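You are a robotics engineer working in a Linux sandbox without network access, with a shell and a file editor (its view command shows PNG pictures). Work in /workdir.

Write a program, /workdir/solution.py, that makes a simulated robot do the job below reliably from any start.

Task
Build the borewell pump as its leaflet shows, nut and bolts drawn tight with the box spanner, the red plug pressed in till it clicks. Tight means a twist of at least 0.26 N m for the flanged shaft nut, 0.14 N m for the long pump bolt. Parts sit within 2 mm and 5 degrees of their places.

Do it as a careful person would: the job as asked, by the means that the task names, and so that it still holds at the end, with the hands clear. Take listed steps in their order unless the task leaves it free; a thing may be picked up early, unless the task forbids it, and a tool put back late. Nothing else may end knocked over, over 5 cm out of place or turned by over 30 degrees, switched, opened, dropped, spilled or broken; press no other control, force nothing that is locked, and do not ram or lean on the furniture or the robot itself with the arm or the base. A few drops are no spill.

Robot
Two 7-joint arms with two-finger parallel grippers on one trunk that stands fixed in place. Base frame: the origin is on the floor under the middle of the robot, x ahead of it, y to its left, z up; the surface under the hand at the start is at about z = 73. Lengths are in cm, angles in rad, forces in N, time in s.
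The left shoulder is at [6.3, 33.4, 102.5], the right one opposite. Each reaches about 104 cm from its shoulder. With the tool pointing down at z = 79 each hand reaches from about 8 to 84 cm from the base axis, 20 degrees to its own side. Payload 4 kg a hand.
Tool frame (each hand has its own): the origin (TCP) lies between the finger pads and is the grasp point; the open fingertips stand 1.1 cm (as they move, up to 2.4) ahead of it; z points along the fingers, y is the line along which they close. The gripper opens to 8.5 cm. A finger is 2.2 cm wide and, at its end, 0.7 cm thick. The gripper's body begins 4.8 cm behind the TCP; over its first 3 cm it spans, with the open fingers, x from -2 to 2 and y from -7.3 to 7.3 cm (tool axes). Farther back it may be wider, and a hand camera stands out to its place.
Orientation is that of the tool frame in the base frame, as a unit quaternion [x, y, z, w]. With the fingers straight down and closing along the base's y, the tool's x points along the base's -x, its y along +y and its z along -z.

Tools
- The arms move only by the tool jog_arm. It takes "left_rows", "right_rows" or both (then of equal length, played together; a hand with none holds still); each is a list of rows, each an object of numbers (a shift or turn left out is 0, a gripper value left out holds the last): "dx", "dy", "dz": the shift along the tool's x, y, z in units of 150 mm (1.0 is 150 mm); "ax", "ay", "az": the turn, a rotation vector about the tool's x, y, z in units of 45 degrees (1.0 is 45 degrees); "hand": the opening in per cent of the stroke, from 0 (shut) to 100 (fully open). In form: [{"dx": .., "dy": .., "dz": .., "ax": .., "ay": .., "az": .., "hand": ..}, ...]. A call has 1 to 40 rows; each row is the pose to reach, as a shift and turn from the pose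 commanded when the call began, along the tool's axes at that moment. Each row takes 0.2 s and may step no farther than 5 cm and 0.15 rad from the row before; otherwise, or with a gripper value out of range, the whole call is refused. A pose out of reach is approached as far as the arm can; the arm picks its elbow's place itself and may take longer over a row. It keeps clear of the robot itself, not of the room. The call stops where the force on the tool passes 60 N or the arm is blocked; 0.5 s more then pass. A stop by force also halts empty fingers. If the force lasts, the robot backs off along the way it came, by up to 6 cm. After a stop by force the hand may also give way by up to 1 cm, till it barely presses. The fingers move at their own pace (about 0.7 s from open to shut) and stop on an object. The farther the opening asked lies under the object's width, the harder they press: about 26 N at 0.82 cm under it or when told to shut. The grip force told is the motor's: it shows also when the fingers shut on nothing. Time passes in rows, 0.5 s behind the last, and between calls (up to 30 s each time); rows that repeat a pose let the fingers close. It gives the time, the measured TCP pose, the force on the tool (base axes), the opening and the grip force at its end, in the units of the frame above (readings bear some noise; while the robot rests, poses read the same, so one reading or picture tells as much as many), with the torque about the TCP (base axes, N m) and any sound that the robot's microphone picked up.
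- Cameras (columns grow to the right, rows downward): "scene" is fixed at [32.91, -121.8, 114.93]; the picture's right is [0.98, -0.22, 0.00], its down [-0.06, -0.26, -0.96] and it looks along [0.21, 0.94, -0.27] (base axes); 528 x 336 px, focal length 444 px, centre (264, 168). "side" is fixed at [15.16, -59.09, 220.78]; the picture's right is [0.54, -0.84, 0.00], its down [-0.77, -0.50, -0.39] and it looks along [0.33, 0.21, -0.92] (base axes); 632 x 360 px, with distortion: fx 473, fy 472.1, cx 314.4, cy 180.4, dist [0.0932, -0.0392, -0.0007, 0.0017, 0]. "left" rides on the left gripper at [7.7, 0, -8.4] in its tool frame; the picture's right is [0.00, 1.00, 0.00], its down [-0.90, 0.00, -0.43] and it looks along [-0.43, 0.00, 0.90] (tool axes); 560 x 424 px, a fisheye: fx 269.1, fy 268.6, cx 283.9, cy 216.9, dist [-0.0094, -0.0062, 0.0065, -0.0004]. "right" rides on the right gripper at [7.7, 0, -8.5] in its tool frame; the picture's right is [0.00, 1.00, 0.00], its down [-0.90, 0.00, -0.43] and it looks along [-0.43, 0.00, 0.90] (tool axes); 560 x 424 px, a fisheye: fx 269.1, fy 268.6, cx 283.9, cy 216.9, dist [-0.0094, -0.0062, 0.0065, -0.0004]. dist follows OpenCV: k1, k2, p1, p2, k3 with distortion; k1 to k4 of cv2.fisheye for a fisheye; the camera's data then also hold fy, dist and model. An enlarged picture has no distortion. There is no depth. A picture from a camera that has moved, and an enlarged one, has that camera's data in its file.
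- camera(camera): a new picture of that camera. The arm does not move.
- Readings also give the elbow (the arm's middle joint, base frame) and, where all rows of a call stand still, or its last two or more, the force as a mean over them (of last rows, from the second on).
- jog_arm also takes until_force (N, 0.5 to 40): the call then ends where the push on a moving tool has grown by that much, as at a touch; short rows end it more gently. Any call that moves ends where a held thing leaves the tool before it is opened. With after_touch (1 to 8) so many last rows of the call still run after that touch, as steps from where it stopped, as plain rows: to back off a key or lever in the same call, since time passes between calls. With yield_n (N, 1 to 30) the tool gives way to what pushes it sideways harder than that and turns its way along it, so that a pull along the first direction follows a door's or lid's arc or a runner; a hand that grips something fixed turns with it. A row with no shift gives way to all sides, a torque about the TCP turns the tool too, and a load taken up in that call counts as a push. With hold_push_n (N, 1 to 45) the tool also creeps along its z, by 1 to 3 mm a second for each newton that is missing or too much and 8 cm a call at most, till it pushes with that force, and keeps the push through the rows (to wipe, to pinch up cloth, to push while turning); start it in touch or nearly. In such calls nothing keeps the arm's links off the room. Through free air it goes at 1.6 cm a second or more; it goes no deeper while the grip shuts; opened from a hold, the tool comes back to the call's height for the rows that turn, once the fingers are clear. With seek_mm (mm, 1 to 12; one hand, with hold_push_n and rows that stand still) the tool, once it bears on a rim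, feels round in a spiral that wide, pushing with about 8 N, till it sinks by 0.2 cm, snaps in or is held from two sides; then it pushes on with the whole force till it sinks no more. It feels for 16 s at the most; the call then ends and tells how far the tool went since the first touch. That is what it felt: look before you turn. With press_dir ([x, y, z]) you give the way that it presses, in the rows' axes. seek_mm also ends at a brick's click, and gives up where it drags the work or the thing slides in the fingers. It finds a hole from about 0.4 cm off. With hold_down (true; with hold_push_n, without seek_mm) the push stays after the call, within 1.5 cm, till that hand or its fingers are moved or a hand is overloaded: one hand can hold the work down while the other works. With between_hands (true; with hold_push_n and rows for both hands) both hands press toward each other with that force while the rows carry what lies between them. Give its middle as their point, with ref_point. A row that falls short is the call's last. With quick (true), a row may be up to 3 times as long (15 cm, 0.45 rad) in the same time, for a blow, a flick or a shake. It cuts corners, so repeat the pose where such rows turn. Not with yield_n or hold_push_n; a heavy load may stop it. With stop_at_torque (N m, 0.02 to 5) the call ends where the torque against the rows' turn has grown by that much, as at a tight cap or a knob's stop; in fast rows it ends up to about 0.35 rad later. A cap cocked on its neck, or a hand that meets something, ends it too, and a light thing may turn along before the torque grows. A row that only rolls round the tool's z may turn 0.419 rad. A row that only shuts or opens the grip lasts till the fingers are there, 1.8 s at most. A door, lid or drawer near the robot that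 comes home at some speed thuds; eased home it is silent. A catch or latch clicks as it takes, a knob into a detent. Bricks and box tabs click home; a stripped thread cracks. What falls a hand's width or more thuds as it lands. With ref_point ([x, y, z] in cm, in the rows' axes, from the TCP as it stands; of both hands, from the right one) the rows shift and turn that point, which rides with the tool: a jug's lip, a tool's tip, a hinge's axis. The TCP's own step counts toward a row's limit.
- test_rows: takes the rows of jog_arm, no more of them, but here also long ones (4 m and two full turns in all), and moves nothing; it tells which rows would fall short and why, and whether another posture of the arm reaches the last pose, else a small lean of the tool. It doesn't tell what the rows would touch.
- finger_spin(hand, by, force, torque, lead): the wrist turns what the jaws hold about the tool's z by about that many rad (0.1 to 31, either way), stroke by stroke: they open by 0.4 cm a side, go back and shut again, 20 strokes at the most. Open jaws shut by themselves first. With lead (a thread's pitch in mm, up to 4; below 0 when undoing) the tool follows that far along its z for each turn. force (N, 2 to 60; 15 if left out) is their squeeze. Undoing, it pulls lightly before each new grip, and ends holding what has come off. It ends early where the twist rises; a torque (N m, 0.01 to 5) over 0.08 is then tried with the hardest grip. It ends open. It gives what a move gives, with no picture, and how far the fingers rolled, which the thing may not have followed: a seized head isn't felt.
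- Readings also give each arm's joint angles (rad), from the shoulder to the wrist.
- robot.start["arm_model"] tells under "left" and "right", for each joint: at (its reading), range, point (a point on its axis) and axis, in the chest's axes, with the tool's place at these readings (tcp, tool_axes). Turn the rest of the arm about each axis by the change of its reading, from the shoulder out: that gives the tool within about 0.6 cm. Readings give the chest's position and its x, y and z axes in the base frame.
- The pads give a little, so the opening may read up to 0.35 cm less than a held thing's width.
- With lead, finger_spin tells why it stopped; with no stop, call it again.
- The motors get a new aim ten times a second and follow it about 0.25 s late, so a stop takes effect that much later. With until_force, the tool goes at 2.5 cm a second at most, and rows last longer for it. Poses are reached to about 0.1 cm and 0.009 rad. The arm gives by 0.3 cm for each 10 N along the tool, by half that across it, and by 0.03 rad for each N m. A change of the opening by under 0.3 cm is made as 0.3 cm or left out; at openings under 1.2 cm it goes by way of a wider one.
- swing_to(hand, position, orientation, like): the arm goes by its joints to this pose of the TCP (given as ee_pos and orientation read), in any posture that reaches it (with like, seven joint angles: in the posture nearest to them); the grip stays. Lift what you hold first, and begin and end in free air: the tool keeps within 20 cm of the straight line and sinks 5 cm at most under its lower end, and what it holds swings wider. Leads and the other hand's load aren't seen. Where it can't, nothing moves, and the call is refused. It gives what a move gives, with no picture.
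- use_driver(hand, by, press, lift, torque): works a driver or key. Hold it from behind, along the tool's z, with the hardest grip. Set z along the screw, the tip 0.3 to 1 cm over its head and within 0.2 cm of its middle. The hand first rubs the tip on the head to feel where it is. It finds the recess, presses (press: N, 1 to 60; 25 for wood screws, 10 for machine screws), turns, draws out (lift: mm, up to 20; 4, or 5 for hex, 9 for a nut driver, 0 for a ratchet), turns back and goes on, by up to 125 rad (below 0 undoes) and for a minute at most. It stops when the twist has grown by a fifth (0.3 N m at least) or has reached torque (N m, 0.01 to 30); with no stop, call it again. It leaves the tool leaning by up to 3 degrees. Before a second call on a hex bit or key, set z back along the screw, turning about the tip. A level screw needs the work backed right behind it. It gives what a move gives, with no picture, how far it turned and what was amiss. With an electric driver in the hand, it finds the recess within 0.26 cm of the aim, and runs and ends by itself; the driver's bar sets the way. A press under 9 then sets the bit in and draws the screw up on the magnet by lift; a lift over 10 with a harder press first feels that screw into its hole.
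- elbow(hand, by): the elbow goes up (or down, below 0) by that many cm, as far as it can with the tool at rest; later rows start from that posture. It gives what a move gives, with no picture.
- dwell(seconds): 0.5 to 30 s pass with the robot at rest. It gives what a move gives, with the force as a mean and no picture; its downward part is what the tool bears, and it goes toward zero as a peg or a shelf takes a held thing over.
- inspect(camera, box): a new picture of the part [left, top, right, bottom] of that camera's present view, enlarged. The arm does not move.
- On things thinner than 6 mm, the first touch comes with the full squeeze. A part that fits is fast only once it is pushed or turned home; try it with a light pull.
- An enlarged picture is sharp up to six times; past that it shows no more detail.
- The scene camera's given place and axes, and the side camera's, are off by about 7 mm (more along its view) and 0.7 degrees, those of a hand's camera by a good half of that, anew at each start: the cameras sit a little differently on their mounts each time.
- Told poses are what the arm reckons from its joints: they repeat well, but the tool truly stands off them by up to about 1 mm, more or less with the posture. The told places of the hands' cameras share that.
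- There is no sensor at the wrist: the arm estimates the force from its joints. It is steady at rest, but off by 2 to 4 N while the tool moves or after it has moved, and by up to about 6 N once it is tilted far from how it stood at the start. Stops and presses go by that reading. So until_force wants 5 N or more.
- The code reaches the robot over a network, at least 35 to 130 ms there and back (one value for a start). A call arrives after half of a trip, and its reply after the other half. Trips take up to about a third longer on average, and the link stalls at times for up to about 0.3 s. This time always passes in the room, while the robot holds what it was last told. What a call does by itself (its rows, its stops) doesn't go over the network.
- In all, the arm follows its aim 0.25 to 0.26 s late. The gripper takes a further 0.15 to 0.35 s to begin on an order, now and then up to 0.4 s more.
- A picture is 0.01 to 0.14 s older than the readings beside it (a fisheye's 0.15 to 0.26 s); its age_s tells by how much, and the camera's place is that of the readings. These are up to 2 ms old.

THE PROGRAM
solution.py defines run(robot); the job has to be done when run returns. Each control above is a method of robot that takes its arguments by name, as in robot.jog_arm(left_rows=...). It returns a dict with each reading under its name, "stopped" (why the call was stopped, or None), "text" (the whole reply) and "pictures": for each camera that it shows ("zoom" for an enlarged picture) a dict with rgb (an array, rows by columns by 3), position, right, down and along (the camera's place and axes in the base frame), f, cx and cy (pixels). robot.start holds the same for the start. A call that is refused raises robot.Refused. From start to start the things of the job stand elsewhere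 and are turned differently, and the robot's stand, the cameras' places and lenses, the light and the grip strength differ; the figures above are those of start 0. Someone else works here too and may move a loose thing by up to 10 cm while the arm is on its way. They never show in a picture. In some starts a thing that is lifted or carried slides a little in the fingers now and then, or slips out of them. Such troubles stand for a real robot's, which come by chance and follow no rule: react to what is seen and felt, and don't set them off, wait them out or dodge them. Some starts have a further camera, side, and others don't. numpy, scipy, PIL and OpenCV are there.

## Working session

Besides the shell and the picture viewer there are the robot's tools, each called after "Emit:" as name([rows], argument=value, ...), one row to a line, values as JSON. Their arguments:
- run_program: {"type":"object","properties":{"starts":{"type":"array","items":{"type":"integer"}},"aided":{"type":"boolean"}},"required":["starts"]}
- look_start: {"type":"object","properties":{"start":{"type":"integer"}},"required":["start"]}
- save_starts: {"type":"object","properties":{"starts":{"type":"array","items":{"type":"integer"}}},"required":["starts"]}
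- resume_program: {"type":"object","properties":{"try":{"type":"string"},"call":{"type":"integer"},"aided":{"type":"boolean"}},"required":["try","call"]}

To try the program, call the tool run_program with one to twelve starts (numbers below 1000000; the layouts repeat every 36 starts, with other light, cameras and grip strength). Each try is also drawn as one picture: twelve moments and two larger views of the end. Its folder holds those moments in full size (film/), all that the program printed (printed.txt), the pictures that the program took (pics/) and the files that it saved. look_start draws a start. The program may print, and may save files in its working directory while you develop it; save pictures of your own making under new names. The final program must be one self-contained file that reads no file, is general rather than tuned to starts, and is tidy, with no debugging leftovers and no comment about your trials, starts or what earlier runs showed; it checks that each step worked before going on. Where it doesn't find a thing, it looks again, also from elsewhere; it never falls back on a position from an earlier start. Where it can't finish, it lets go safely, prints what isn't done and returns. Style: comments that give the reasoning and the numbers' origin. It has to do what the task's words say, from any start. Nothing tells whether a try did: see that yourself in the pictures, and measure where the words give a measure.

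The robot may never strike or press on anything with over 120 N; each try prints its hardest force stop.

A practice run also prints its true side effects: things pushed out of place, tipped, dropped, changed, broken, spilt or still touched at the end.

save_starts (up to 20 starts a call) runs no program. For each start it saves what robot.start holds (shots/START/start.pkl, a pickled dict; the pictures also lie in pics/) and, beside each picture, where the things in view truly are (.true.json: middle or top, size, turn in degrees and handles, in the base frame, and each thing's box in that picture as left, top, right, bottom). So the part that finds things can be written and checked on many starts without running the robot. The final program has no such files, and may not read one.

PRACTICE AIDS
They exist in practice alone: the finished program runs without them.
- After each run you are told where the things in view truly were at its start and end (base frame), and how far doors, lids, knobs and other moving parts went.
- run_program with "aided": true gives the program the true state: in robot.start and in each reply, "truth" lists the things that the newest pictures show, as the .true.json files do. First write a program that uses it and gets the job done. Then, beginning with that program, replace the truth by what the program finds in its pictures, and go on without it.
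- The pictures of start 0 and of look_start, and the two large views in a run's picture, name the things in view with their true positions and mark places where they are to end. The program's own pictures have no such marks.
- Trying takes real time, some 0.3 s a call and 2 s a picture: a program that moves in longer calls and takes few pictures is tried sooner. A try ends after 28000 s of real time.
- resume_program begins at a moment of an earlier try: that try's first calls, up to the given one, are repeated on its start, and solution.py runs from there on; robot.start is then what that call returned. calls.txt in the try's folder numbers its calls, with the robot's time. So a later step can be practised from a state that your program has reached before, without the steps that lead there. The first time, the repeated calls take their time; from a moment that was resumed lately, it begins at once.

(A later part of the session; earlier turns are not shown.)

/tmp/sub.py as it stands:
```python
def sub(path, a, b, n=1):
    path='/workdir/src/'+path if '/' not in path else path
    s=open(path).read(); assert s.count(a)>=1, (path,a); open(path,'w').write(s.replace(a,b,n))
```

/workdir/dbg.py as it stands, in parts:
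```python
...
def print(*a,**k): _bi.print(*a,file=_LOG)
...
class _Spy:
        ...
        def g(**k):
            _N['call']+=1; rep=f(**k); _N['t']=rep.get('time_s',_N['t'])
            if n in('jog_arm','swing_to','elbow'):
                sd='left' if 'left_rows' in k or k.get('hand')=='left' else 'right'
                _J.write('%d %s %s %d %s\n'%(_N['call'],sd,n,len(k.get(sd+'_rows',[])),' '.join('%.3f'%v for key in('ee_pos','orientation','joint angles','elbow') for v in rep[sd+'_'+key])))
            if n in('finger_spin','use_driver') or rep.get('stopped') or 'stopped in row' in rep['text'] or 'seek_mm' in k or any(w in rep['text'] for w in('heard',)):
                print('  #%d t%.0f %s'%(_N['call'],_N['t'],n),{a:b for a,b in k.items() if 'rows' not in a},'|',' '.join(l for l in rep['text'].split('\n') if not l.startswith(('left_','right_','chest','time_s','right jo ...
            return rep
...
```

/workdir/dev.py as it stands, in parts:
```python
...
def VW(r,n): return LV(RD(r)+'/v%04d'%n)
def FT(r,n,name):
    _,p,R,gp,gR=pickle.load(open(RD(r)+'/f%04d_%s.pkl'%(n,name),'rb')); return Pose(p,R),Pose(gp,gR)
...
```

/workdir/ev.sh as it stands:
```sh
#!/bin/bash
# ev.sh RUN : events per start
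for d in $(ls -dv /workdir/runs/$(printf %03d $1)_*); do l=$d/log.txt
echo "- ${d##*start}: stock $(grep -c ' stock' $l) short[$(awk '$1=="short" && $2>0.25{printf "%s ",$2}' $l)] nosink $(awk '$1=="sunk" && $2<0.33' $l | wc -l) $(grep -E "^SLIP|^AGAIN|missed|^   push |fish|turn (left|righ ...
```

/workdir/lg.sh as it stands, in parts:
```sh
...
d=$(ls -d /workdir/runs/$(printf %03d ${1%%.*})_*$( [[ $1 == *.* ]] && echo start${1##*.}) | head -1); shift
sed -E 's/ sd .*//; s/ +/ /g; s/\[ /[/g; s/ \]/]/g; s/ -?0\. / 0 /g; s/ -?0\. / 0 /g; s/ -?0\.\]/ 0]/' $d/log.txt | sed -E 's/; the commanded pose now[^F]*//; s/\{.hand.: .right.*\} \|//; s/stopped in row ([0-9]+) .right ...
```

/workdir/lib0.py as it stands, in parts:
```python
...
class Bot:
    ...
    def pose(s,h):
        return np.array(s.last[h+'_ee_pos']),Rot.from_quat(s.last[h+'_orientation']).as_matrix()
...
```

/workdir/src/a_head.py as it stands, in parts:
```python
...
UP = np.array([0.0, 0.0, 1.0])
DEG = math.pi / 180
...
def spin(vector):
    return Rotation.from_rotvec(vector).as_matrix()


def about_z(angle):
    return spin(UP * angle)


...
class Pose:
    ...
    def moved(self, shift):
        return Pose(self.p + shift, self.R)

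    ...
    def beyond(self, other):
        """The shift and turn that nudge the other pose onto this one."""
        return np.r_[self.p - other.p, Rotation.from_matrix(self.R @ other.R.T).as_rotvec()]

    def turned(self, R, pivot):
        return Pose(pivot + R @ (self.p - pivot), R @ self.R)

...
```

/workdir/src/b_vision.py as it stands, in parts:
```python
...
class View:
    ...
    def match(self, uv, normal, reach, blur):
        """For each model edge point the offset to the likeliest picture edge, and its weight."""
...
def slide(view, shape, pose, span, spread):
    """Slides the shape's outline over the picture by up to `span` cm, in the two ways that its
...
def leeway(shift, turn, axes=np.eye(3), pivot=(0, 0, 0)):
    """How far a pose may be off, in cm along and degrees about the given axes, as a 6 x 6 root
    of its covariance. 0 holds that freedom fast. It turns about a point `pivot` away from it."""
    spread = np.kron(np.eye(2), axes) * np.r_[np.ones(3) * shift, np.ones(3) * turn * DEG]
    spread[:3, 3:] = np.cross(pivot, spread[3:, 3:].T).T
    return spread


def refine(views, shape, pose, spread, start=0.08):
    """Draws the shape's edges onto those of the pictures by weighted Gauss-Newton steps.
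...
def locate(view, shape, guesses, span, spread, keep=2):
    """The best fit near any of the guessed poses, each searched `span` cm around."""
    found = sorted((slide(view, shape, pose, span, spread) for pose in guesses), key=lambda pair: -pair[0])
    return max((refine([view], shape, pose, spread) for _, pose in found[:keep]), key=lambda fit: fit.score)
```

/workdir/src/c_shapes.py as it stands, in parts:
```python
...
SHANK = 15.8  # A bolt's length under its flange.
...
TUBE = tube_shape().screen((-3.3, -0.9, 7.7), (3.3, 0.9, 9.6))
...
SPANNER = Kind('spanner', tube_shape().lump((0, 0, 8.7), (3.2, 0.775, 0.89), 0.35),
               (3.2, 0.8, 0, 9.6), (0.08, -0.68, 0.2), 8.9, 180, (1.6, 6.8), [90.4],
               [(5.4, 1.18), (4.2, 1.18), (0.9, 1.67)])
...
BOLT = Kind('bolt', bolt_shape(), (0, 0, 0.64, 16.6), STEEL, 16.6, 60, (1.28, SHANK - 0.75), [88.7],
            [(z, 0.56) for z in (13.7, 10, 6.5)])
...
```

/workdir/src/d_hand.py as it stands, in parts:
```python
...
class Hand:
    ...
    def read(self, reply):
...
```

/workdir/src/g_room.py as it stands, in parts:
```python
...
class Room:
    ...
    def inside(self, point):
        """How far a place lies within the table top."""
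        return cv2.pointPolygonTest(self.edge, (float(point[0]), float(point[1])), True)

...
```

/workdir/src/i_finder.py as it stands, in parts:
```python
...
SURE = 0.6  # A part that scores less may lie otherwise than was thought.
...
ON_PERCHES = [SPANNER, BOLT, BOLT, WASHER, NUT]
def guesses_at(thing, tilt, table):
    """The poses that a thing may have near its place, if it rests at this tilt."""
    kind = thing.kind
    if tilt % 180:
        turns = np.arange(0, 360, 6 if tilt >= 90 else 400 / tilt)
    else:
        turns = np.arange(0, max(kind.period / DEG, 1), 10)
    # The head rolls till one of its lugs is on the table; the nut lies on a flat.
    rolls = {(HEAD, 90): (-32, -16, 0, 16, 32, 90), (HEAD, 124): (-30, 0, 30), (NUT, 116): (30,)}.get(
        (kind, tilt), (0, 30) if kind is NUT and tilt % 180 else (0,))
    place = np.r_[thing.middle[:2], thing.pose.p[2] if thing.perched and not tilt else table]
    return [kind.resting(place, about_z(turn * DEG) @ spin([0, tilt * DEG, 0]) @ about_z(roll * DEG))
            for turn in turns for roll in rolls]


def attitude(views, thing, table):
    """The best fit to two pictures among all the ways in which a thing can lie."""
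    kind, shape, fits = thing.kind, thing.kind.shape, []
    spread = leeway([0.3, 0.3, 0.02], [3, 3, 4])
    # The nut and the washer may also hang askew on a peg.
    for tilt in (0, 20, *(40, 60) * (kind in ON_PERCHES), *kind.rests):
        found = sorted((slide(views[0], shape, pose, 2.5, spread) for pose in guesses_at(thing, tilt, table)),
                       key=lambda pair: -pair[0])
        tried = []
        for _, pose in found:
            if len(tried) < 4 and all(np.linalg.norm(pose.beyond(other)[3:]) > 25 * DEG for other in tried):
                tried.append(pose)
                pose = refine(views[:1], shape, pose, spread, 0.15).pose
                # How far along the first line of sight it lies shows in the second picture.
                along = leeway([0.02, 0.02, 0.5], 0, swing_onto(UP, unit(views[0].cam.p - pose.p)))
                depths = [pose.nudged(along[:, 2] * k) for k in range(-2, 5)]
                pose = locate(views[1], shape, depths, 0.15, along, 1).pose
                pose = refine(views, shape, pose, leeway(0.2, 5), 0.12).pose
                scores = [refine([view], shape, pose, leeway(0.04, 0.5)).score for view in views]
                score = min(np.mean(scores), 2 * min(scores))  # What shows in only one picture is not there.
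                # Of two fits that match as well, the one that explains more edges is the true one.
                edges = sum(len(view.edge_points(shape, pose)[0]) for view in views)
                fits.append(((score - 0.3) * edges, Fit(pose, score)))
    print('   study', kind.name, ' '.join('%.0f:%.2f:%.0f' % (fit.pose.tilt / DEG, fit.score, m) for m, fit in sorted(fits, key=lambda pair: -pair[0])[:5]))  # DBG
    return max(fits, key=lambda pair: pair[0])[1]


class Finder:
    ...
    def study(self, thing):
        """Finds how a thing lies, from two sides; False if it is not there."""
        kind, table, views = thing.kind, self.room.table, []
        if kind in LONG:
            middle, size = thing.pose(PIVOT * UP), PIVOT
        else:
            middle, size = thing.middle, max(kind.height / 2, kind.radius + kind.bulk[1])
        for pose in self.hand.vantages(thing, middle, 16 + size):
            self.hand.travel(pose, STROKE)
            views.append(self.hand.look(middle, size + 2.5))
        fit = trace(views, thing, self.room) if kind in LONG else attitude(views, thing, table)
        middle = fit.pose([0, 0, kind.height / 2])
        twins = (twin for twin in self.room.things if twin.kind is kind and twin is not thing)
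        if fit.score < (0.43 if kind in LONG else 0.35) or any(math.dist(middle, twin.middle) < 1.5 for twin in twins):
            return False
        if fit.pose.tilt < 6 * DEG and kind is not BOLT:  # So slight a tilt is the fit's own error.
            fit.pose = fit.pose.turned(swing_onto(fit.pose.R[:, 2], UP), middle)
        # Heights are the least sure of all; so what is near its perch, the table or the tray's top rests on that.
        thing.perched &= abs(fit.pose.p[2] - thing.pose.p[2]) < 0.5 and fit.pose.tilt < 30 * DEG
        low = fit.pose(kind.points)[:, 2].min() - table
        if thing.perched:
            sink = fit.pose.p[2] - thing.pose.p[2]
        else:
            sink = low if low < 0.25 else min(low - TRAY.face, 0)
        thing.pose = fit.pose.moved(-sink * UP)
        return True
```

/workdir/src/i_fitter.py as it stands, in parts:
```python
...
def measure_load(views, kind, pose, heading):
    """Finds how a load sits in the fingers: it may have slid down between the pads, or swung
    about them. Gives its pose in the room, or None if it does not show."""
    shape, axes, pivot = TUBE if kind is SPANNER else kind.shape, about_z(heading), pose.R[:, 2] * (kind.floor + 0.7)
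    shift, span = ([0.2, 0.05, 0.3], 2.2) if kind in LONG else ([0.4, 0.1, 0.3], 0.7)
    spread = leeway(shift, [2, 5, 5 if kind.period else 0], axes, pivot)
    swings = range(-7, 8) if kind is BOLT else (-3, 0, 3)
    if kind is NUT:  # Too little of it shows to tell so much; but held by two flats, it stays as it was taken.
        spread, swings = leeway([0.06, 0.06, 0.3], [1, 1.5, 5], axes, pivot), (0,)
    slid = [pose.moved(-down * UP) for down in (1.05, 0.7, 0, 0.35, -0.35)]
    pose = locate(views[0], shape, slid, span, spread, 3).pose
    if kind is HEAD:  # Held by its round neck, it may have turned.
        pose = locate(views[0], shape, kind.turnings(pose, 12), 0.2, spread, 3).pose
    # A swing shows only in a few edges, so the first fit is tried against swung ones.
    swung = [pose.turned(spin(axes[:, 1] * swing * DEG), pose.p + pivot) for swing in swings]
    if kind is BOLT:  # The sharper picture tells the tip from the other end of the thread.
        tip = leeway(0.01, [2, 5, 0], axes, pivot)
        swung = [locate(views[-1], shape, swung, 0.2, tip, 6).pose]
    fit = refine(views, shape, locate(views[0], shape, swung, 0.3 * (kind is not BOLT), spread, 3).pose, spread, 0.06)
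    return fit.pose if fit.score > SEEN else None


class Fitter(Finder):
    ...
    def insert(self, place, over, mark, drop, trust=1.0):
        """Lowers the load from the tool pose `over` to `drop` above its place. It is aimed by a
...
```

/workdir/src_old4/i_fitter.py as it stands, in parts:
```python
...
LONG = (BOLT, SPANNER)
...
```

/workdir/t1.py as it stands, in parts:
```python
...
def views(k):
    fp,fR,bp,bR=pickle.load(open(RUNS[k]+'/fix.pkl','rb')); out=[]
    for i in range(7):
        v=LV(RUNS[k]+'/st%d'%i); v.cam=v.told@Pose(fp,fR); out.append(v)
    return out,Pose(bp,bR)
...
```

```bash
cd /workdir; cat > t19.py <<'EOF'
from dev import *
kind=BOLT; shape=kind.shape
for a in sys.argv[1:]:
    r,n=a.split(':'); n=int(n)
    V=[VW(r,n),VW(r,n+2)]; fit,g=FT(r,n,'BOLT'); tool=V[0].tool; heading=math.atan2(tool.R[1,0],tool.R[0,0])
    axes,pivot=about_z(heading),g.R[:,2]*(kind.floor+0.7); spread=leeway([0.2,0.05,0.3],[2,5,5],axes,pivot)
    def show(t,p,s): 
        d=p.beyond(g); top=p([0,0,SHANK])-g([0,0,SHANK]); print(t,'%.3f'%s,'tip',(d[:3]@axes).round(2),'top',(top@axes).round(2),'rot',(d[3:]@axes/DEG).round(1))
    print(a); show('run',fit,0)
    for down in (1.05,0.7,0,0.35,-0.35):
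        s,p=slide(V[0],shape,g.moved(-down*UP),2.2,spread); f=refine(V[:1],shape,p,spread); show('  %.2f slide %.3f'%(down,s),f.pose,f.score)
    f=locate(V[0],shape,[g.moved(-d*UP) for d in (1.05,0.7,0,0.35,-0.35)],2.2,spread,3); show('1',f.pose,f.score); pose=f.pose
    swung=[pose.turned(spin(axes[:,1]*s*DEG),pose.p+pivot) for s in range(-7,8)]
    f=locate(V[-1],shape,swung,0.2,leeway(0.01,[2,5,0],axes,pivot),6); show('2',f.pose,f.score)
    f=locate(V[0],shape,[f.pose],0,spread,3); show('3',f.pose,f.score)
    f=refine(V,shape,f.pose,spread,0.06); show('4',f.pose,f.score)
EOF
python3 t19.py 66.58:506 63.42:491 55.23:490; grep -n "def heading" -A4 src/d_hand.py
```

```text
66.58:506
run 0.000 tip [-0.49 -0.2  -0.79] top [-0.05  0.03 -0.8 ] rot [-0.8  1.6  2.3]
  1.05 slide 0.454 0.468 tip [-1.36 -0.16 -0.82] top [ 0.03  0.02 -0.88] rot [-0.6  5.   1.9]
  0.70 slide 0.446 0.511 tip [-1.22 -0.16 -0.54] top [ 0.04  0.01 -0.59] rot [-0.6  4.6  0.9]
  0.00 slide 0.540 0.734 tip [-0.17 -0.19 -0.08] top [-0.11  0.01 -0.08] rot [-0.7  0.2 -0.2]
  0.35 slide 0.535 0.422 tip [-2.93 -0.03 -0.04] top [-0.12  0.01 -0.29] rot [-0.1 10.2  0.1]
  -0.35 slide 0.428 0.568 tip [-0.76 -0.16  0.41] top [-0.03  0.02  0.39] rot [-0.7  2.6 -0.4]
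1 0.734 tip [-0.17 -0.19 -0.08] top [-0.11  0.01 -0.08] rot [-0.7  0.2 -0.2]
2 0.635 tip [-0.17 -0.19 -0.08] top [-0.11  0.01 -0.08] rot [-0.7  0.2 -0.2]
3 0.735 tip [-0.18 -0.19 -0.1 ] top [-0.13  0.01 -0.1 ] rot [-0.7  0.2 -0.2]
4 0.702 tip [-0.16 -0.19 -0.07] top [-0.09  0.01 -0.07] rot [-0.7  0.3 -0.4]
63.42:491
run 0.000 tip [-0.31 -0.09 -0.58] top [-0.07  0.01 -0.58] rot [-0.4  0.9  0.6]
  1.05 slide 0.459 0.564 tip [-0.5  -0.11 -0.99] top [-0.05  0.02 -1.  ] rot [-0.5  1.6  0.8]
  0.70 slide 0.462 0.585 tip [-0.36 -0.09 -0.68] top [-0.07  0.01 -0.68] rot [-0.4  1.1  1. ]
  0.00 slide 0.548 0.699 tip [-0.07 -0.07 -0.07] top [-0.03  0.02 -0.07] rot [-0.3  0.1  0.1]
  0.35 slide 0.526 0.391 tip [-2.48 -0.09 -0.02] top [-0.07  0.01 -0.21] rot [-0.3  8.7  0.3]
  -0.35 slide 0.449 0.519 tip [ 0.08 -0.06  0.26] top [-0.08  0.02  0.26] rot [-0.3 -0.6 -0.2]
1 0.699 tip [-0.07 -0.07 -0.07] top [-0.03  0.02 -0.07] rot [-0.3  0.1  0.1]
2 0.610 tip [-0.06 -0.07 -0.06] top [-0.03  0.01 -0.06] rot [-0.3  0.1  0.1]
3 0.700 tip [-0.07 -0.07 -0.07] top [-0.04  0.02 -0.07] rot [-0.3  0.1  0.1]
4 0.675 tip [-0.06 -0.07 -0.05] top [-0.01  0.02 -0.05] rot [-0.3  0.2  0.1]
55.23:490
run 0.000 tip [-0.44  0.01 -0.56] top [ 0.03  0.01 -0.57] rot [0.  1.7 4.8]
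  1.05 slide 0.473 0.412 tip [-1.36  0.01 -0.78] top [ 0.1   0.01 -0.83] rot [0.  5.3 0.4]
  0.70 slide 0.460 0.461 tip [-1.21  0.01 -0.46] top [ 0.13  0.01 -0.5 ] rot [-0.   4.8  0.1]
  0.00 slide 0.571 0.725 tip [-0.19  0.02 -0.04] top [-0.07  0.   -0.04] rot [ 0.1  0.4 -0.3]
  0.35 slide 0.553 0.400 tip [-2.59  0.03 -0.06] top [-0.09  0.   -0.24] rot [ 0.1  9.1 -0. ]
  -0.35 slide 0.456 0.485 tip [-0.76  0.01  0.48] top [0.   0.   0.46] rot [ 0.   2.8 -0. ]
1 0.725 tip [-0.19  0.02 -0.04] top [-0.07  0.   -0.04] rot [ 0.1  0.4 -0.3]
2 0.621 tip [-0.18  0.03 -0.04] top [-0.07  0.   -0.04] rot [ 0.1  0.4 -0.3]
3 0.725 tip [-0.2   0.02 -0.05] top [-0.09  0.   -0.05] rot [ 0.1  0.4 -0.3]
4 0.688 tip [-0.18  0.02 -0.03] top [-0.06  0.   -0.03] rot [ 0.1  0.5 -0.4]
47:    def heading(self, pose):
48-        """The way that the camera's side faces, within half a turn of straight out from the
49-        shoulder; the wrist's dead zone lies at that half turn."""
50-        out = self.bearing(pose.p)
51-        return out + wrap(math.atan2(pose.R[0, 1], -pose.R[1, 1]) - out)
```

```bash
cd /workdir; awk '/== tighten the nut/{f=1} /== valve/{f=0} /== tighten the second/{f=1} /== plug/{f=0} f' runs/066_start58/log.txt | sed -E 's/ sd .*//; s/ +/ /g; s/; the commanded pose now[^F]*//; s/the force on the tool changed by as much as was asked//' | cut -c1-170; ./ev.sh 66 | cut -c1-330
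```

```text
== tighten the nut at call 375 t 948
 #379 held SPANNER 0.68 d [ 0.15 0.02 -0.26 0.13 1.11 1.47]
 #381 sight HOLE 0.82 d [-0.05 0.01 0.05 0. 0. 0. ]
 short -0.01 [1. 1.2 0.6]
== spanner back after the nut at call 386 t 968
 plan valve body cost 3.3 lean 30 turn -40
 TEST [ 0.22 0.96 -0.55 1.3 1.02 0.78 1.96] right hand would fall short: row 34, 35, 36, 37, 38, 39, 40 (row 34: joint 7 at its end (1 is at the shoulder); short by 0.2 c
 swung [-0.47 0.47 0.11 1.33 0.33 0.95 -0.81] off 0.05
 #397 examine VALVE 0.64 d [ 0.03 -0.19 -0.11 0. 0. 0. ]
 plan valve body cost 4.2 lean 30 turn -90
 #405 held VALVE 0.69 d [ 0. -0.02 -0.12 -0.96 -0.11 0.16]
 #405 sight pump 0.58 d [0.02 0.01 0.01 0. 0. 0. ]
 short -0.02 [-0.2 0.2 -3.3]
 wound [-1.13 0.99 -1.41 1.69 0.58 1.02 0.91]
 swung [-0.59 0.48 -0.09 1.32 -0.48 1.22 1.41] off 0.01
 #417 check pump 0.52 d [-0.01 0.01 0.03 0. 0. 0. ]
 #417 check VALVE 0.61 d [-0.02 0.12 -0.07 -0.03 0.23 0. ]
== tighten the second bolt at call 630 t 1751
 #634 held SPANNER 0.67 d [ 0.16 0.03 -0.25 0.07 1.01 2.15]
 #636 sight HOLE 0.82 d [-0.06 -0.01 0.05 0. 0. 0. ]
 OFF [0.192 0.011 0.602 0.002 0.005 0.004] [ 0.199 0.97 -0.602 1.091 0.808 0.99 2.239] ['time_s: 1766.8', 'left_ee_pos: [46.19, 50.88, 104.12]'] ['chest position: [0.0, 0
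 #640 t1769 jog_arm {'until_force': 10} | stopped in row 5 (right hand): F [-0.4, 0.5, 1.6] T [-0.04, 0.22, -0.15] w 1.6
 short 3.57 [-0.4 0.5 1.6]
 #643 t1773 jog_arm {'until_force': 10} | stopped in row 6 (right hand): F [1.2, 1.8, 1.6] T [-0.17, 0.44, -0.13] w 1.6
 short 3.53 [1.2 1.8 1.6]
 #646 t1777 jog_arm {'until_force': 10} | stopped in row 6 (right hand): F [1.7, 0.9, 1.9] T [-0.03, 0.38, -0.13] w 1.6
 short 3.49 [1.7 0.9 1.9]
 #649 t1780 jog_arm {'until_force': 10} | stopped in row 5 (right hand): F [1.0, 1.7, 1.9] T [-0.13, 0.29, -0.23] w 1.6
 short 3.49 [1. 1.7 1.9]
 #652 t1784 jog_arm {'until_force': 10} | stopped in row 6 (right hand): F [0.6, -1.3, 1.4] T [0.27, 0.28, 0.0] w 1.6
 short 3.43 [ 0.6 -1.3 1.4]
 #657 held SPANNER 0.71 d [-1.4 -0.07 0.58 -0.36 8.46 0.63]
 #659 sight HOLE 0.77 d [-0.04 0. 0.04 0. 0. 0. ]
 short 0.08 [-0.7 0.9 -0.3]
== spanner back after the bolts at call 664 t 1802
 plan plug cost 0.0 lean 30 turn 61
 #668 examine PLUG 0.71 d [ 0.02 0.03 -0.02 0. 0. 0. ]
 plan plug cost 0.0 lean 30 turn 61
 #676 held PLUG 0.83 d [-0.02 0.01 0.01 1.61 0.27 0.28]
 #676 sight HEAD 0.85 d [-0.07 -0.01 -0.02 0. 0. 0. ]
 short -0.06 [ 0.8 0.4 -1.5]
 #683 check pump 0.56 d [-0.04 -0.01 0.03 0. 0. 0. ]
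 #683 check PLUG 0.74 d [-0.01 0.02 -0.02 0.18 0.05 -0. ]
- 48: stock 2 short[2.65 2.71 ] nosink 0  missed 0.27 ;
- 49: stock 2 short[2.75 2.61 ] nosink 0 
- 50: stock 2 short[2.72 ] nosink 0 
- 51: stock 3 short[] nosink 0 SLIP spanner; turn right spanner 135 -> 90; turn right spanner 90 -> 0;SLIP bolt;
- 52: stock 28 short[] nosink 0 SLIP impeller; turn left impeller 0 -> 0; turn right impeller 89 -> 89; missed 3.6 ; turn right impeller 89 -> 0; turn right impeller 90 -> 0; missed 3.6 ;AGAIN ~~~~~~~^^; turn right impeller 89 -> 89; missed 3.56 ; turn right impeller 89 -> 0; turn right impeller 90 -> 90; turn right impeller 91 
- 53: stock 1 short[2.74 ] nosink 0 
- 54: stock 1 short[] nosink 0 
- 55: stock 2 short[2.68 14.04 13.47 13.27 13.28 13.33 13.42 13.11 13.39 ] nosink 0 AGAIN Traceback (most recent call last):;AGAIN Traceback (most recent call last):;AGAIN Traceback (most recent call last):;AGAIN Traceback (most recent call last):;Stopped: the thread does not take. Not done: run the second bolt down, tighten the
- 56: stock 1 short[] nosink 1 
- 57: stock 1 short[] nosink 0  turn left impeller 0 -> 0;
- 58: stock 1 short[3.57 3.53 3.49 3.49 3.43 ] nosink 0  turn left impeller 0 -> 0;
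- 59: stock 2 short[2.60 ] nosink 0  turn left sleeve 0 -> 0;
```

```bash
cd /workdir; grep -E "#[0-9]+,[0-9]+ study" runs/0[456]*_start*/log.txt | sed -E 's/runs.0//; s/_start/./; s/.log.txt: +/ /; s/ +/ /g; s/valve body/valve/' | awk '$5>0.25 && $5<0.56' | grep -v "^66.52" | cut -c1-110; cat sub.py
```

```text
47.3 #281,284 study head 0.29 tilt 90 mid [ 59.26 -60.84 75.98] low 0.07
47.3 #300,303 study nut 0.51 tilt 1 mid [ 48.94 -10.54 73.46] low -0.06
47.3 #312,315 study bolt 0.43 tilt 91 mid [ 49.49 -19.86 73.63] low -0.09
49.3 #678,681 study nut 0.50 tilt 1 mid [ 48.95 -10.55 73.44] low -0.09
49.3 #692,695 study nut 0.53 tilt 1 mid [54.03 -6.28 73.38] low -0.14
49.3 #705,708 study nut 0.54 tilt 0 mid [53.98 -6.26 73.42] low -0.09
49.3 #718,721 study nut 0.53 tilt 1 mid [53.9 -6.28 73.39] low -0.13
49.3 #731,734 study nut 0.55 tilt 0 mid [53.9 -6.27 73.42] low -0.09
49.3 #744,747 study nut 0.54 tilt 1 mid [53.9 -6.26 73.42] low -0.10
49.3 #757,760 study nut 0.53 tilt 0 mid [53.91 -6.28 73.4 ] low -0.12
49.3 #770,773 study nut 0.51 tilt 2 mid [53.9 -6.27 73.38] low -0.15
49.3 #783,786 study nut 0.50 tilt 2 mid [53.87 -6.25 73.46] low -0.08
49.3 #796,799 study nut 0.53 tilt 1 mid [53.57 -6.23 73.41] low -0.11
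49.3 #810,813 study nut 0.53 tilt 2 mid [53.57 -6.25 73.43] low -0.10
49.3 #824,827 study nut 0.53 tilt 1 mid [53.6 -6.24 73.38] low -0.14
49.3 #838,841 study nut 0.53 tilt 1 mid [53.57 -6.24 73.46] low -0.07
49.3 #963,966 study spanner 0.26 tilt 89 mid [ 63.83 -15.4 74.43] low -1.69
50.3 #639,642 study nut 0.50 tilt 2 mid [ 48.96 -10.55 73.37] low -0.16
50.3 #653,656 study nut 0.44 tilt 1 mid [55.08 -8.45 73.43] low -0.10
50.3 #754,757 study nut 0.27 tilt 115 mid [ 49.5 -26.56 72.37] low -1.33
50.3 #781,784 study nut 0.27 tilt 119 mid [ 49.28 -12.95 73.47] low -0.22
50.3 #943,946 study nut 0.26 tilt 119 mid [ 48.83 -12.65 74.19] low 0.50
51.3 #294,297 study spanner 0.27 tilt 90 mid [79.93 -5.03 73.19] low -0.65
51.3 #321,324 study spanner 0.28 tilt 91 mid [74.82 -9.74 75.52] low 1.63
51.3 #402,405 study spanner 0.32 tilt 88 mid [ 71.42 -10.82 74.85] low 0.87
51.3 #429,432 study spanner 0.28 tilt 95 mid [64.85 -5.9 73.28] low -0.94
51.3 #456,459 study spanner 0.28 tilt 91 mid [ 73.86 -15.35 72.9 ] low -0.97
51.3 #483,486 study spanner 0.30 tilt 88 mid [ 72.44 -10.91 73.49] low -0.48
51.4 #57,60 study washer 0.48 tilt 5 mid [68.7 -8.63 74.75] low 1.41
51.4 #285,288 study nut 0.35 tilt 4 mid [ 68.7 -13.26 74.72] low 1.13
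51.6 #57,60 study washer 0.47 tilt 2 mid [63.74 -3.76 74.61] low 1.40
51.7 #57,60 study washer 0.54 tilt 0 mid [63.65 -3.81 74.64] low 1.42
52.0 #246,253 study sleeve 0.44 tilt 1 mid [79.34 6.58 73.64] low 0.04
53.0 #99,103 study washer 0.50 tilt 3 mid [63.83 -3.89 74.63] low 1.38
53.0 #347,351 study sleeve 0.46 tilt 1 mid [79.34 6.59 73.63] low 0.04
53.1 #277,281 study nut 0.54 tilt 2 mid [63.71 -8.51 74.6 ] low 1.10
53.1 #441,445 study valve 0.30 tilt 176 mid [ 65.79 -54.38 74.41] low -0.67
53.10 #98,106 study washer 0.53 tilt 3 mid [63.68 -3.81 74.59] low 1.35
53.10 #359,363 study nut 0.54 tilt 1 mid [63.71 -8.48 74.6 ] low 1.10
53.5 #99,103 study washer 0.44 tilt 5 mid [63.62 -3.73 74.73] low 1.41
53.5 #450,454 study nut 0.52 tilt 22 mid [63.86 -9.75 74.39] low 0.58
53.9 #98,102 study washer 0.45 tilt 4 mid [63.59 -3.81 74.75] low 1.44
54.0 #360,364 study sleeve 0.45 tilt 1 mid [79.37 6.61 73.64] low 0.02
54.1 #552,556 study bolt 0.36 tilt 94 mid [ 56.69 -47.78 73.59] low -0.58
54.1 #566,570 study bolt 0.39 tilt 91 mid [ 56.65 -47.91 73.47] low -0.31
54.1 #580,584 study bolt 0.41 tilt 91 mid [ 56.55 -47.87 73.92] low 0.21
54.1 #594,598 study bolt 0.39 tilt 90 mid [ 55.69 -47.53 72.92] low -0.73
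54.1 #608,612 study bolt 0.37 tilt 93 mid [ 55.02 -48.34 73.66] low -0.31
54.1 #631,635 study bolt 0.42 tilt 92 mid [ 52.29 -57.93 73.97] low 0.11
55.2 #441,445 study sleeve 0.55 tilt 1 mid [89.03 3.04 73.26] low -0.39
55.9 #84,88 study washer 0.55 tilt 1 mid [63.64 -3.83 74.66] low 1.36
56.13 #101,105 study nut 0.54 tilt 2 mid [63.7 -8.56 74.63] low 1.09
56.14 #103,112 study nut 0.55 tilt 0 mid [ 68.75 -18.49 74.68] low 1.14
56.17 #84,88 study washer 0.54 tilt 1 mid [63.75 -3.76 74.6 ] low 1.41
56.6 #84,88 study washer 0.46 tilt 5 mid [63.68 -3.72 74.81] low 1.51
56.7 #84,88 study washer 0.54 tilt 1 mid [63.65 -3.84 74.66] low 1.39
56.7 #103,107 study nut 0.52 tilt 2 mid [63.6 -8.44 74.7 ] low 1.11
57.13 #103,107 study washer 0.36 tilt 86 mid [65.23 -5.31 76.22] low 1.71
57.13 #117,121 study washer 0.40 tilt 90 mid [65.44 -7.63 73.24] low -1.26
57.13 #142,146 study washer 0.38 tilt 90 mid [65.46 -8.12 74.14] low -0.36
57.13 #156,165 study washer 0.43 tilt 90 mid [65.24 -8.13 73.43] low -1.07
57.13 #203,207 study washer 0.36 tilt 27 mid [62.94 -4.6 74.5 ] low 0.63
57.13 #226,230 study washer 0.27 tilt 21 mid [63.43 -4.69 74.55] low 0.84
57.13 #290,294 study washer 0.26 tilt 18 mid [63.48 -4.76 74.54] low 0.88
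57.13 #359,363 study washer 0.28 tilt 23 mid [63.47 -4.77 74.56] low 0.79
57.13 #423,427 study washer 0.29 tilt 24 mid [63.46 -4.71 74.49] low 0.69
57.13 #487,491 study washer 0.34 tilt 28 mid [63.47 -4.69 74.54] low 0.67
57.13 #802,806 study nut 0.43 tilt 113 mid [59.72 -7.55 73.68] low -0.04
57.13 #828,832 study nut 0.51 tilt 2 mid [53.33 4.58 73.44] low -0.08
57.14 #105,109 study washer 0.27 tilt 15 mid [ 72.78 -13.54 73.69] low 0.06
57.14 #214,218 study washer 0.45 tilt 86 mid [76.08 -3.6 73.85] low -0.71
57.14 #674,678 study nut 0.47 tilt 1 mid [ 64.05 -16.71 73.42] low -0.14
57.17 #84,88 study washer 0.53 tilt 1 mid [63.76 -3.77 74.61] low 1.38
57.17 #105,109 study washer 0.49 tilt 16 mid [63.95 -3.68 74.58] low 0.98
57.17 #373,377 study nut 0.31 tilt 119 mid [63.77 -8.44 73.89] low 0.20
57.17 #437,441 study nut 0.31 tilt 115 mid [62.72 -8. 72.94] low -0.75
57.17 #543,547 study nut 0.32 tilt 118 mid [63.83 -8.47 73.86] low 0.17
57.17 #649,653 study nut 0.29 tilt 120 mid [63.6 -8.55 73.98] low 0.29
57.17 #756,760 study nut 0.31 tilt 118 mid [63.79 -8.48 73.83] low 0.15
57.3 #103,107 study washer 0.27 tilt 94 mid [65.33 -9.37 75.85] low 1.34
57.3 #148,158 study washer 0.53 tilt 1 mid [ 67.45 -11.06 73.12] low -0.11
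57.3 #173,177 study washer 0.49 tilt 3 mid [67.41 -9.74 73.21] low -0.06
57.3 #198,202 study washer 0.53 tilt 1 mid [67.42 -9.74 73.15] low -0.08
57.3 #282,286 study washer 0.55 tilt 2 mid [67.41 -9.71 73.13] low -0.13
57.3 #334,338 study washer 0.52 tilt 3 mid [67.43 -9.64 73.15] low -0.13
57.3 #443,447 study washer 0.54 tilt 2 mid [67.42 -9.67 73.17] low -0.09
57.3 #789,793 study nut 0.48 tilt 115 mid [ 62.38 -10.23 74.2 ] low 0.51
57.3 #805,809 study nut 0.51 tilt 116 mid [ 62.39 -10.23 74.2 ] low 0.51
57.3 #825,829 study nut 0.51 tilt 116 mid [ 62.36 -10.23 74.16] low 0.48
58.13 #123,127 study washer 0.52 tilt 1 mid [64.3 -6.26 73.71] low 0.46
58.13 #148,152 study washer 0.53 tilt 2 mid [64.29 -6.25 73.72] low 0.46
58.13 #173,177 study washer 0.54 tilt 2 mid [64.32 -6.25 73.68] low 0.42
58.13 #192,196 study nut 0.51 tilt 3 mid [63.66 -8.6 74.69] low 1.12
58.13 #253,257 study nut 0.48 tilt 2 mid [58.78 -5.82 73.39] low -0.15
58.13 #314,318 study nut 0.52 tilt 1 mid [ 61.06 -11.43 73.43] low -0.10
58.13 #339,343 study nut 0.50 tilt 2 mid [53.75 -3.21 73.43] low -0.12
58.13 #454,458 study washer 0.51 tilt 2 mid [64.31 -6.28 73.75] low 0.49
58.13 #489,493 study washer 0.53 tilt 2 mid [64.31 -6.26 73.74] low 0.49
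58.14 #175,179 study washer 0.53 tilt 1 mid [ 67.25 -15.81 73.76] low 0.51
58.14 #194,198 study nut 0.54 tilt 1 mid [ 68.76 -18.49 74.6 ] low 1.05
58.14 #255,259 study nut 0.30 tilt 55 mid [22.75 13.48 74.93] low 0.83
58.14 #457,461 study nut 0.31 tilt 59 mid [22.64 16.42 72.83] low -1.28
58.18 #180,184 study washer 0.53 tilt 2 mid [ 57.65 -10.17 73.1 ] low -0.15
58.18 #198,202 study washer 0.55 tilt 2 mid [58.09 -9.26 73.09] low -0.15
58.18 #305,309 study nut 0.55 tilt 2 mid [63.7 -8.5 74.63] low 1.12
58.18 #402,406 study nut 0.43 tilt 117 mid [ 63.48 -18.26 73.6 ] low -0.07
58.18 #427,431 study nut 0.47 tilt 117 mid [ 63.46 -18.25 73.61] low -0.06
58.18 #458,462 study nut 0.45 tilt 116 mid [ 63.47 -18.26 73.52] low -0.15
58.18 #483,487 study nut 0.46 tilt 117 mid [ 63.46 -18.27 73.57] low -0.10
58.18 #505,509 study nut 0.45 tilt 117 mid [ 65.17 -18.64 73.53] low -0.13
58.18 #595,599 study nut 0.37 tilt 115 mid [ 61.98 -14.1 73.63] low -0.06
58.18 #612,616 study nut 0.46 tilt 116 mid [ 53.3 -10.45 73.56] low -0.12
58.18 #629,633 study nut 0.37 tilt 116 mid [ 49.8 -12.24 73.58] low -0.10
58.18 #671,675 study nut 0.52 tilt 1 mid [53.66 -9.6 73.42] low -0.09
58.3 #141,145 study washer 0.55 tilt 14 mid [60.9 -9.31 73.38] low -0.18
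58.3 #166,170 study nut 0.55 tilt 3 mid [ 63.74 -13.51 74.62] low 1.09
58.3 #187,191 study nut 0.31 tilt 62 mid [ 63.52 -15.93 73.75] low -0.32
58.3 #223,227 study nut 0.27 tilt 57 mid [ 63.27 -17.13 73.54] low -0.53
58.3 #291,295 study nut 0.28 tilt 62 mid [ 63.48 -15.89 73.82] low -0.25
58.3 #391,395 study nut 0.27 tilt 57 mid [ 63.28 -17.11 73.6 ] low -0.47
58.3 #465,469 study nut 0.32 tilt 63 mid [ 63.52 -15.88 73.87] low -0.19
59.0 #273,277 study sleeve 0.45 tilt 1 mid [79.35 6.59 73.59] low -0.01
59.0 #327,331 study nut 0.53 tilt 3 mid [63.84 -8.59 74.66] low 1.13
59.11 #398,402 study sleeve 0.33 tilt 87 mid [ 72.28 -12.42 75.79] low 1.76
59.11 #506,510 study sleeve 0.26 tilt 90 mid [ 56.36 -72.8 75.17] low 1.16
59.11 #631,635 study sleeve 0.27 tilt 90 mid [ 60.25 -22.96 76.1 ] low 2.09
59.11 #667,671 study sleeve 0.26 tilt 87 mid [ 59.59 -32.18 74.36] low 0.32
59.11 #861,865 study sleeve 0.26 tilt 89 mid [ 62.69 -26.57 75.53] low 1.51
59.12 #81,85 study washer 0.55 tilt 2 mid [63.64 -3.87 74.76] low 1.37
59.12 #146,150 study washer 0.54 tilt 3 mid [60.41 -2.53 73.27] low -0.14
59.12 #164,168 study washer 0.53 tilt 2 mid [60.51 -1.74 73.26] low -0.15
59.12 #182,186 study washer 0.48 tilt 3 mid [60.51 -1.25 73.26] low -0.15
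59.12 #322,326 study washer 0.52 tilt 3 mid [60.34 -0.52 73.18] low -0.22
59.12 #340,344 study washer 0.53 tilt 2 mid [60.93 -0.43 73.21] low -0.18
59.12 #382,386 study washer 0.52 tilt 4 mid [60.92 0.5 73.25] low -0.19
59.12 #400,404 study washer 0.49 tilt 2 mid [60.95 0.55 73.25] low -0.15
59.12 #418,422 study washer 0.52 tilt 1 mid [60.94 1.81 73.14] low -0.23
59.12 #460,470 study washer 0.42 tilt 1 mid [61.57 2.1 73.03] low -0.35
59.12 #484,494 study washer 0.54 tilt 2 mid [62.57 2.53 73.07] low -0.31
59.12 #515,525 study washer 0.53 tilt 1 mid [62.53 2.52 73.11] low -0.26
59.16 #81,85 study washer 0.51 tilt 5 mid [63.68 -3.81 74.53] low 1.25
59.16 #382,386 study nut 0.52 tilt 3 mid [63.69 -8.51 74.6 ] low 1.09
59.18 #323,327 study nut 0.55 tilt 2 mid [63.69 -8.51 74.64] low 1.12
59.19 #81,85 study washer 0.46 tilt 2 mid [63.79 -3.8 74.57] low 1.33
59.19 #392,396 study nut 0.54 tilt 1 mid [63.75 -8.52 74.72] low 1.20
59.21 #309,313 study nut 0.55 tilt 1 mid [63.74 -8.45 74.66] low 1.16
59.24 #134,138 study bowl 0.55 tilt 0 mid [ 41.48 -43.97 74.18] low -0.12
59.9 #265,269 study impeller 0.55 tilt 0 mid [81.16 -0.05 73.94] low -0.16
60.11 #392,396 study sleeve 0.47 tilt 1 mid [83.81 1.09 73.59] low -0.09
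61.12 #81,85 study washer 0.55 tilt 1 mid [63.7 -3.87 74.69] low 1.36
61.12 #312,316 study nut 0.48 tilt 2 mid [63.64 -8.51 74.74] low 1.10
61.16 #81,85 study washer 0.53 tilt 1 mid [63.67 -3.76 74.59] low 1.40
61.16 #450,454 study nut 0.54 tilt 2 mid [63.69 -8.49 74.62] low 1.12
61.19 #376,380 study nut 0.55 tilt 2 mid [63.73 -8.53 74.69] low 1.18
61.4 #288,298 study nut 0.37 tilt 2 mid [ 68.71 -13.28 74.73] low 1.15
61.6 #84,88 study washer 0.47 tilt 4 mid [63.68 -3.74 74.79] low 1.50
61.7 #291,295 study nut 0.54 tilt 2 mid [63.59 -8.43 74.69] low 1.12
63.36 #82,86 study washer 0.49 tilt 2 mid [63.93 -3.6 74.79] low 1.53
63.36 #388,399 study sleeve 0.46 tilt 2 mid [79.26 6.82 73.84] low 0.20
63.37 #836,840 study plug 0.50 tilt 90 mid [ 64.7 -43.95 74.82] low -0.10
63.39 #84,88 study washer 0.52 tilt 1 mid [63.58 -8.68 74.56] low 1.40
63.40 #283,293 study nut 0.55 tilt 1 mid [ 68.74 -13.59 74.72] low 1.26
63.41 #289,293 study nut 0.53 tilt 22 mid [63.92 -9.82 74.37] low 0.57
63.43 #349,353 study nut 0.54 tilt 1 mid [63.7 -8.41 74.74] low 1.17
63.44 #82,86 study washer 0.49 tilt 3 mid [63.54 -3.67 74.65] low 1.42
63.44 #433,437 study nut 0.54 tilt 1 mid [63.62 -8.42 74.6 ] low 1.13
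63.44 #555,559 study poppet 0.43 tilt 0 mid [84.11 -0.31 74.21] low -0.05
63.44 #624,628 study head 0.31 tilt 12 mid [ 64.63 -48.15 74.58] low -1.05
63.44 #664,668 study head 0.54 tilt 0 mid [ 64.66 -48.29 74.96] low -0.11
63.44 #684,688 study head 0.54 tilt 0 mid [ 64.49 -48.14 74.97] low -0.10
63.45 #365,369 study impeller 0.40 tilt 0 mid [83.94 -0.53 73.88] low -0.15
63.45 #465,469 study nut 0.55 tilt 1 mid [63.7 -8.48 74.64] low 1.10
63.46 #84,88 study washer 0.51 tilt 4 mid [63.65 -3.92 74.65] low 1.30
66.49 #81,85 study washer 0.47 tilt 4 mid [63.7 -3.74 74.66] low 1.37
66.49 #309,313 study sleeve 0.53 tilt 2 mid [58.19 12.18 73.56] low -0.05
66.53 #289,293 study nut 0.53 tilt 2 mid [63.74 -8.63 74.59] low 1.08
66.58 #226,230 study impeller 0.52 tilt 1 mid [82.37 2.07 73.83] low -0.19
66.59 #81,85 study washer 0.50 tilt 4 mid [63.72 -3.72 74.54] low 1.30
66.59 #313,317 study sleeve 0.52 tilt 1 mid [81.77 -0.96 73.45] low -0.12
66.59 #363,367 study nut 0.55 tilt 2 mid [63.74 -8.46 74.56] low 1.09
def sub(path, a, b, n=1):
    path='/workdir/src/'+path if '/' not in path else path
    s=open(path).read(); assert s.count(a)>=1, (path,a); open(path,'w').write(s.replace(a,b,n))
```

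```bash
cd /workdir; cp -r src src_old10; cat > /tmp/e.py <<'EOF'
import sys; sys.path.insert(0,'/workdir')
from sub import sub
sub('i_finder.py',"""        turns = np.arange(0, 360, 6 if tilt >= 90 else 400 / tilt)
""","""        turns = np.arange(0, 360, max(6, 400 / min(tilt, 180 - tilt)))
""")
sub('i_finder.py',"""    # The nut and the washer may also hang askew on a peg.
    for tilt in (0, 20, *(40, 60) * (kind in ON_PERCHES), *kind.rests):
        found =""","""    # The nut and the washer may also hang askew on a peg. If nothing matches well, it may lean on something.
    likely = (0, 20, *(40, 60) * (kind in ON_PERCHES), *kind.rests)
    leaning = [tilt for tilt in (40, 60, 115, 140, 160) if tilt < max(kind.rests) and tilt not in likely]
    for tilt in (*likely, *leaning):
        if tilt in leaning and max(fit.score for _, fit in fits) > 0.5:
            break
        found =""")
sub('i_finder.py',"""        if fit.score < (0.43 if kind in LONG else 0.35) or any(math.dist(middle, twin.middle) < 1.5 for twin in twins):
            return False
""","""        # The table's edge and what lies beyond it can pass for a part, but never for a good match.
        least = SURE if self.room.inside(middle) < kind.radius else 0.43 if kind in LONG else 0.35
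        if fit.score < least or any(math.dist(middle, twin.middle) < 1.5 for twin in twins):
            return False
""")
sub('i_fitter.py',"""    slid = [pose.moved(-down * UP) for down in (1.05, 0.7, 0, 0.35, -0.35)]
    pose = locate(views[0], shape, slid, span, spread, 3).pose
""","""    # A slide runs nearly along the line of sight and changes little in the picture, so it has to prove itself.
    slid = [locate(views[0], shape, [pose.moved(-down * UP)], reach, spread)
            for down in (1.05, 0.7, 0.35, 0, -0.35) for reach in (0.3, span)]
    pose = max(slid, key=lambda fit: fit.score - 0.1 * abs(fit.pose.p[2] - pose.p[2])).pose
""")
EOF
python3 /tmp/e.py; cat > t20.py <<'EOF'
from dev import *
import re
K={k:v for k,v in globals().items() if isinstance(v,Kind)}
n_all=0
for l in sorted(sum((glob.glob('runs/%s_*/log.txt'%p) for p in sys.argv[2:]),[])):
    r=l[5:8]+'.'+l.split('start')[1].split('/')[0]; lines=open(l).read().split('\n')
    for i,s in enumerate(lines):
        m=re.search(r'#(\d+) held (\w+) ([\d.]+)',s)
        if not m or not re.fullmatch(sys.argv[1],m[2]): continue
        n=int(m[1]); kind=K[m[2]]
        try: V=[VW(r,n)]+[VW(r,n+2) for _ in range(kind in LONG)]
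        except FileNotFoundError: continue
        fit,g=FT(r,n,m[2]); short=next((x.split()[1] for x in lines[i:i+6] if ' short ' in x[:10]),'?')
        R=V[0].tool.R; p=measure_load(V,kind,g,math.atan2(R[0,1],-R[1,1])); n_all+=1
        if p is None: print(r,n,m[2],'None',m[3]); continue
        sc=refine(V,TUBE if kind is SPANNER else kind.shape,p,leeway(0.01,0.1)).score
        if np.linalg.norm(p.p-fit.p)>0.17 or np.linalg.norm(p.beyond(fit)[3:5])>2*DEG: print(r,n,m[2],'old',m[3],(fit.p-g.p).round(2),'new %.2f'%sc,(p.p-g.p).round(2),'short',short,flush=True)
print(n_all)
EOF
(time python3 t20.py '.*' 066 > /tmp/a.txt) 2>&1 | grep real & python3 t20.py '.*' 063 > /tmp/b.txt; wait; cat /tmp/a.txt /tmp/b.txt
```

```text
real	3m56.870s
066.48 265 SLEEVE old 0.67 [-0.08 -0.   -0.06] new 0.75 [-0.06 -0.08 -0.06] short -0.04
066.49 523 BOLT old 0.60 [0.   0.15 0.16] new 0.64 [ 0.07  0.08 -0.06] short -0.00
066.51 628 BOLT old 0.56 [0.   0.21 0.31] new 0.66 [ 0.11  0.09 -0.06] short 0.14
066.52 85 WASHER old 0.60 [ 0.02 -0.03 -0.33] new 0.58 [ 0.04  0.01 -0.15] short 0.02
066.54 266 SLEEVE old 0.68 [-0.01 -0.1  -0.11] new 0.68 [ 0.02 -0.03 -0.07] short 0.01
066.55 524 BOLT old 0.44 [ 0.26 -0.35 -0.95] new 0.51 [-0.1  -0.01  0.04] short 14.04
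066.55 533 BOLT old 0.42 [ 0.06 -0.26 -0.58] new 0.43 [-0.16 -0.01  0.16] short 13.47
066.55 542 BOLT old 0.49 [ 0.01 -0.15 -0.17] new 0.40 [-0.06 -0.06  0.1 ] short 13.27
066.55 560 BOLT old 0.49 [-0.21 -0.03  0.06] new 0.50 [-0.29  0.06  0.35] short 13.33
066.55 580 BOLT old 0.48 [ 0.02 -0.18 -0.29] new 0.51 [-0.19  0.02  0.28] short 13.11
066.55 589 BOLT old 0.51 [-0.17  0.03  0.29] new 0.49 [-0.08 -0.06  0.06] short 13.39
066.55 598 BOLT old 0.51 [-0.14 -0.07 -0.05] new 0.53 [-0.23  0.02  0.26] short 0.00
066.58 299 SLEEVE old 0.67 [ 0.03  0.1  -0.08] new 0.75 [-0.03 -0.   -0.09] short 0.00
066.58 506 BOLT old 0.61 [ 0.47 -0.25 -0.79] new 0.70 [ 0.25 -0.01 -0.07] short 0.02
066.58 634 SPANNER old 0.67 [ 0.16  0.03 -0.25] new 0.70 [-0.07  0.01  0.15] short 3.57
304
063.37 633 BOLT old 0.53 [ 0.44 -0.35 -0.76] new 0.59 [ 0.2  -0.1  -0.05] short -0.01
063.39 538 BOLT old 0.68 [ 0.04 -0.19 -0.08] new 0.63 [-0.01 -0.14  0.1 ] short -0.09
063.39 576 BOLT old 0.55 [0.   0.14 0.33] new 0.62 [ 0.1   0.02 -0.04] short 0.21
063.41 481 BOLT old 0.69 [ 0.1  -0.12 -0.09] new 0.65 [ 0.03 -0.06  0.12] short -0.03
063.42 491 BOLT old 0.60 [ 0.27 -0.18 -0.58] new 0.67 [ 0.09  0.   -0.05] short 0.06
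063.43 334 SLEEVE old 0.71 [ 0.01 -0.07 -0.08] new 0.80 [-0.02 -0.2  -0.12] short -0.05
063.47 294 BOLT old 0.64 [-0.07  0.03  0.08] new 0.68 [ 0.01 -0.02 -0.09] short 2.27
063.47 303 BOLT old 0.67 [-0.01 -0.07 -0.16] new 0.62 [-0.1  -0.02  0.03] short 0.04
063.47 638 BOLT old 0.46 [ 0.17 -0.1  -0.62] new 0.62 [-0.04  0.11 -0.09] short 0.05
063.47 996 SPANNER old 0.64 [ 0.16  0.04 -0.32] new 0.76 [-0.11  0.03  0.12] short 3.46
361
```

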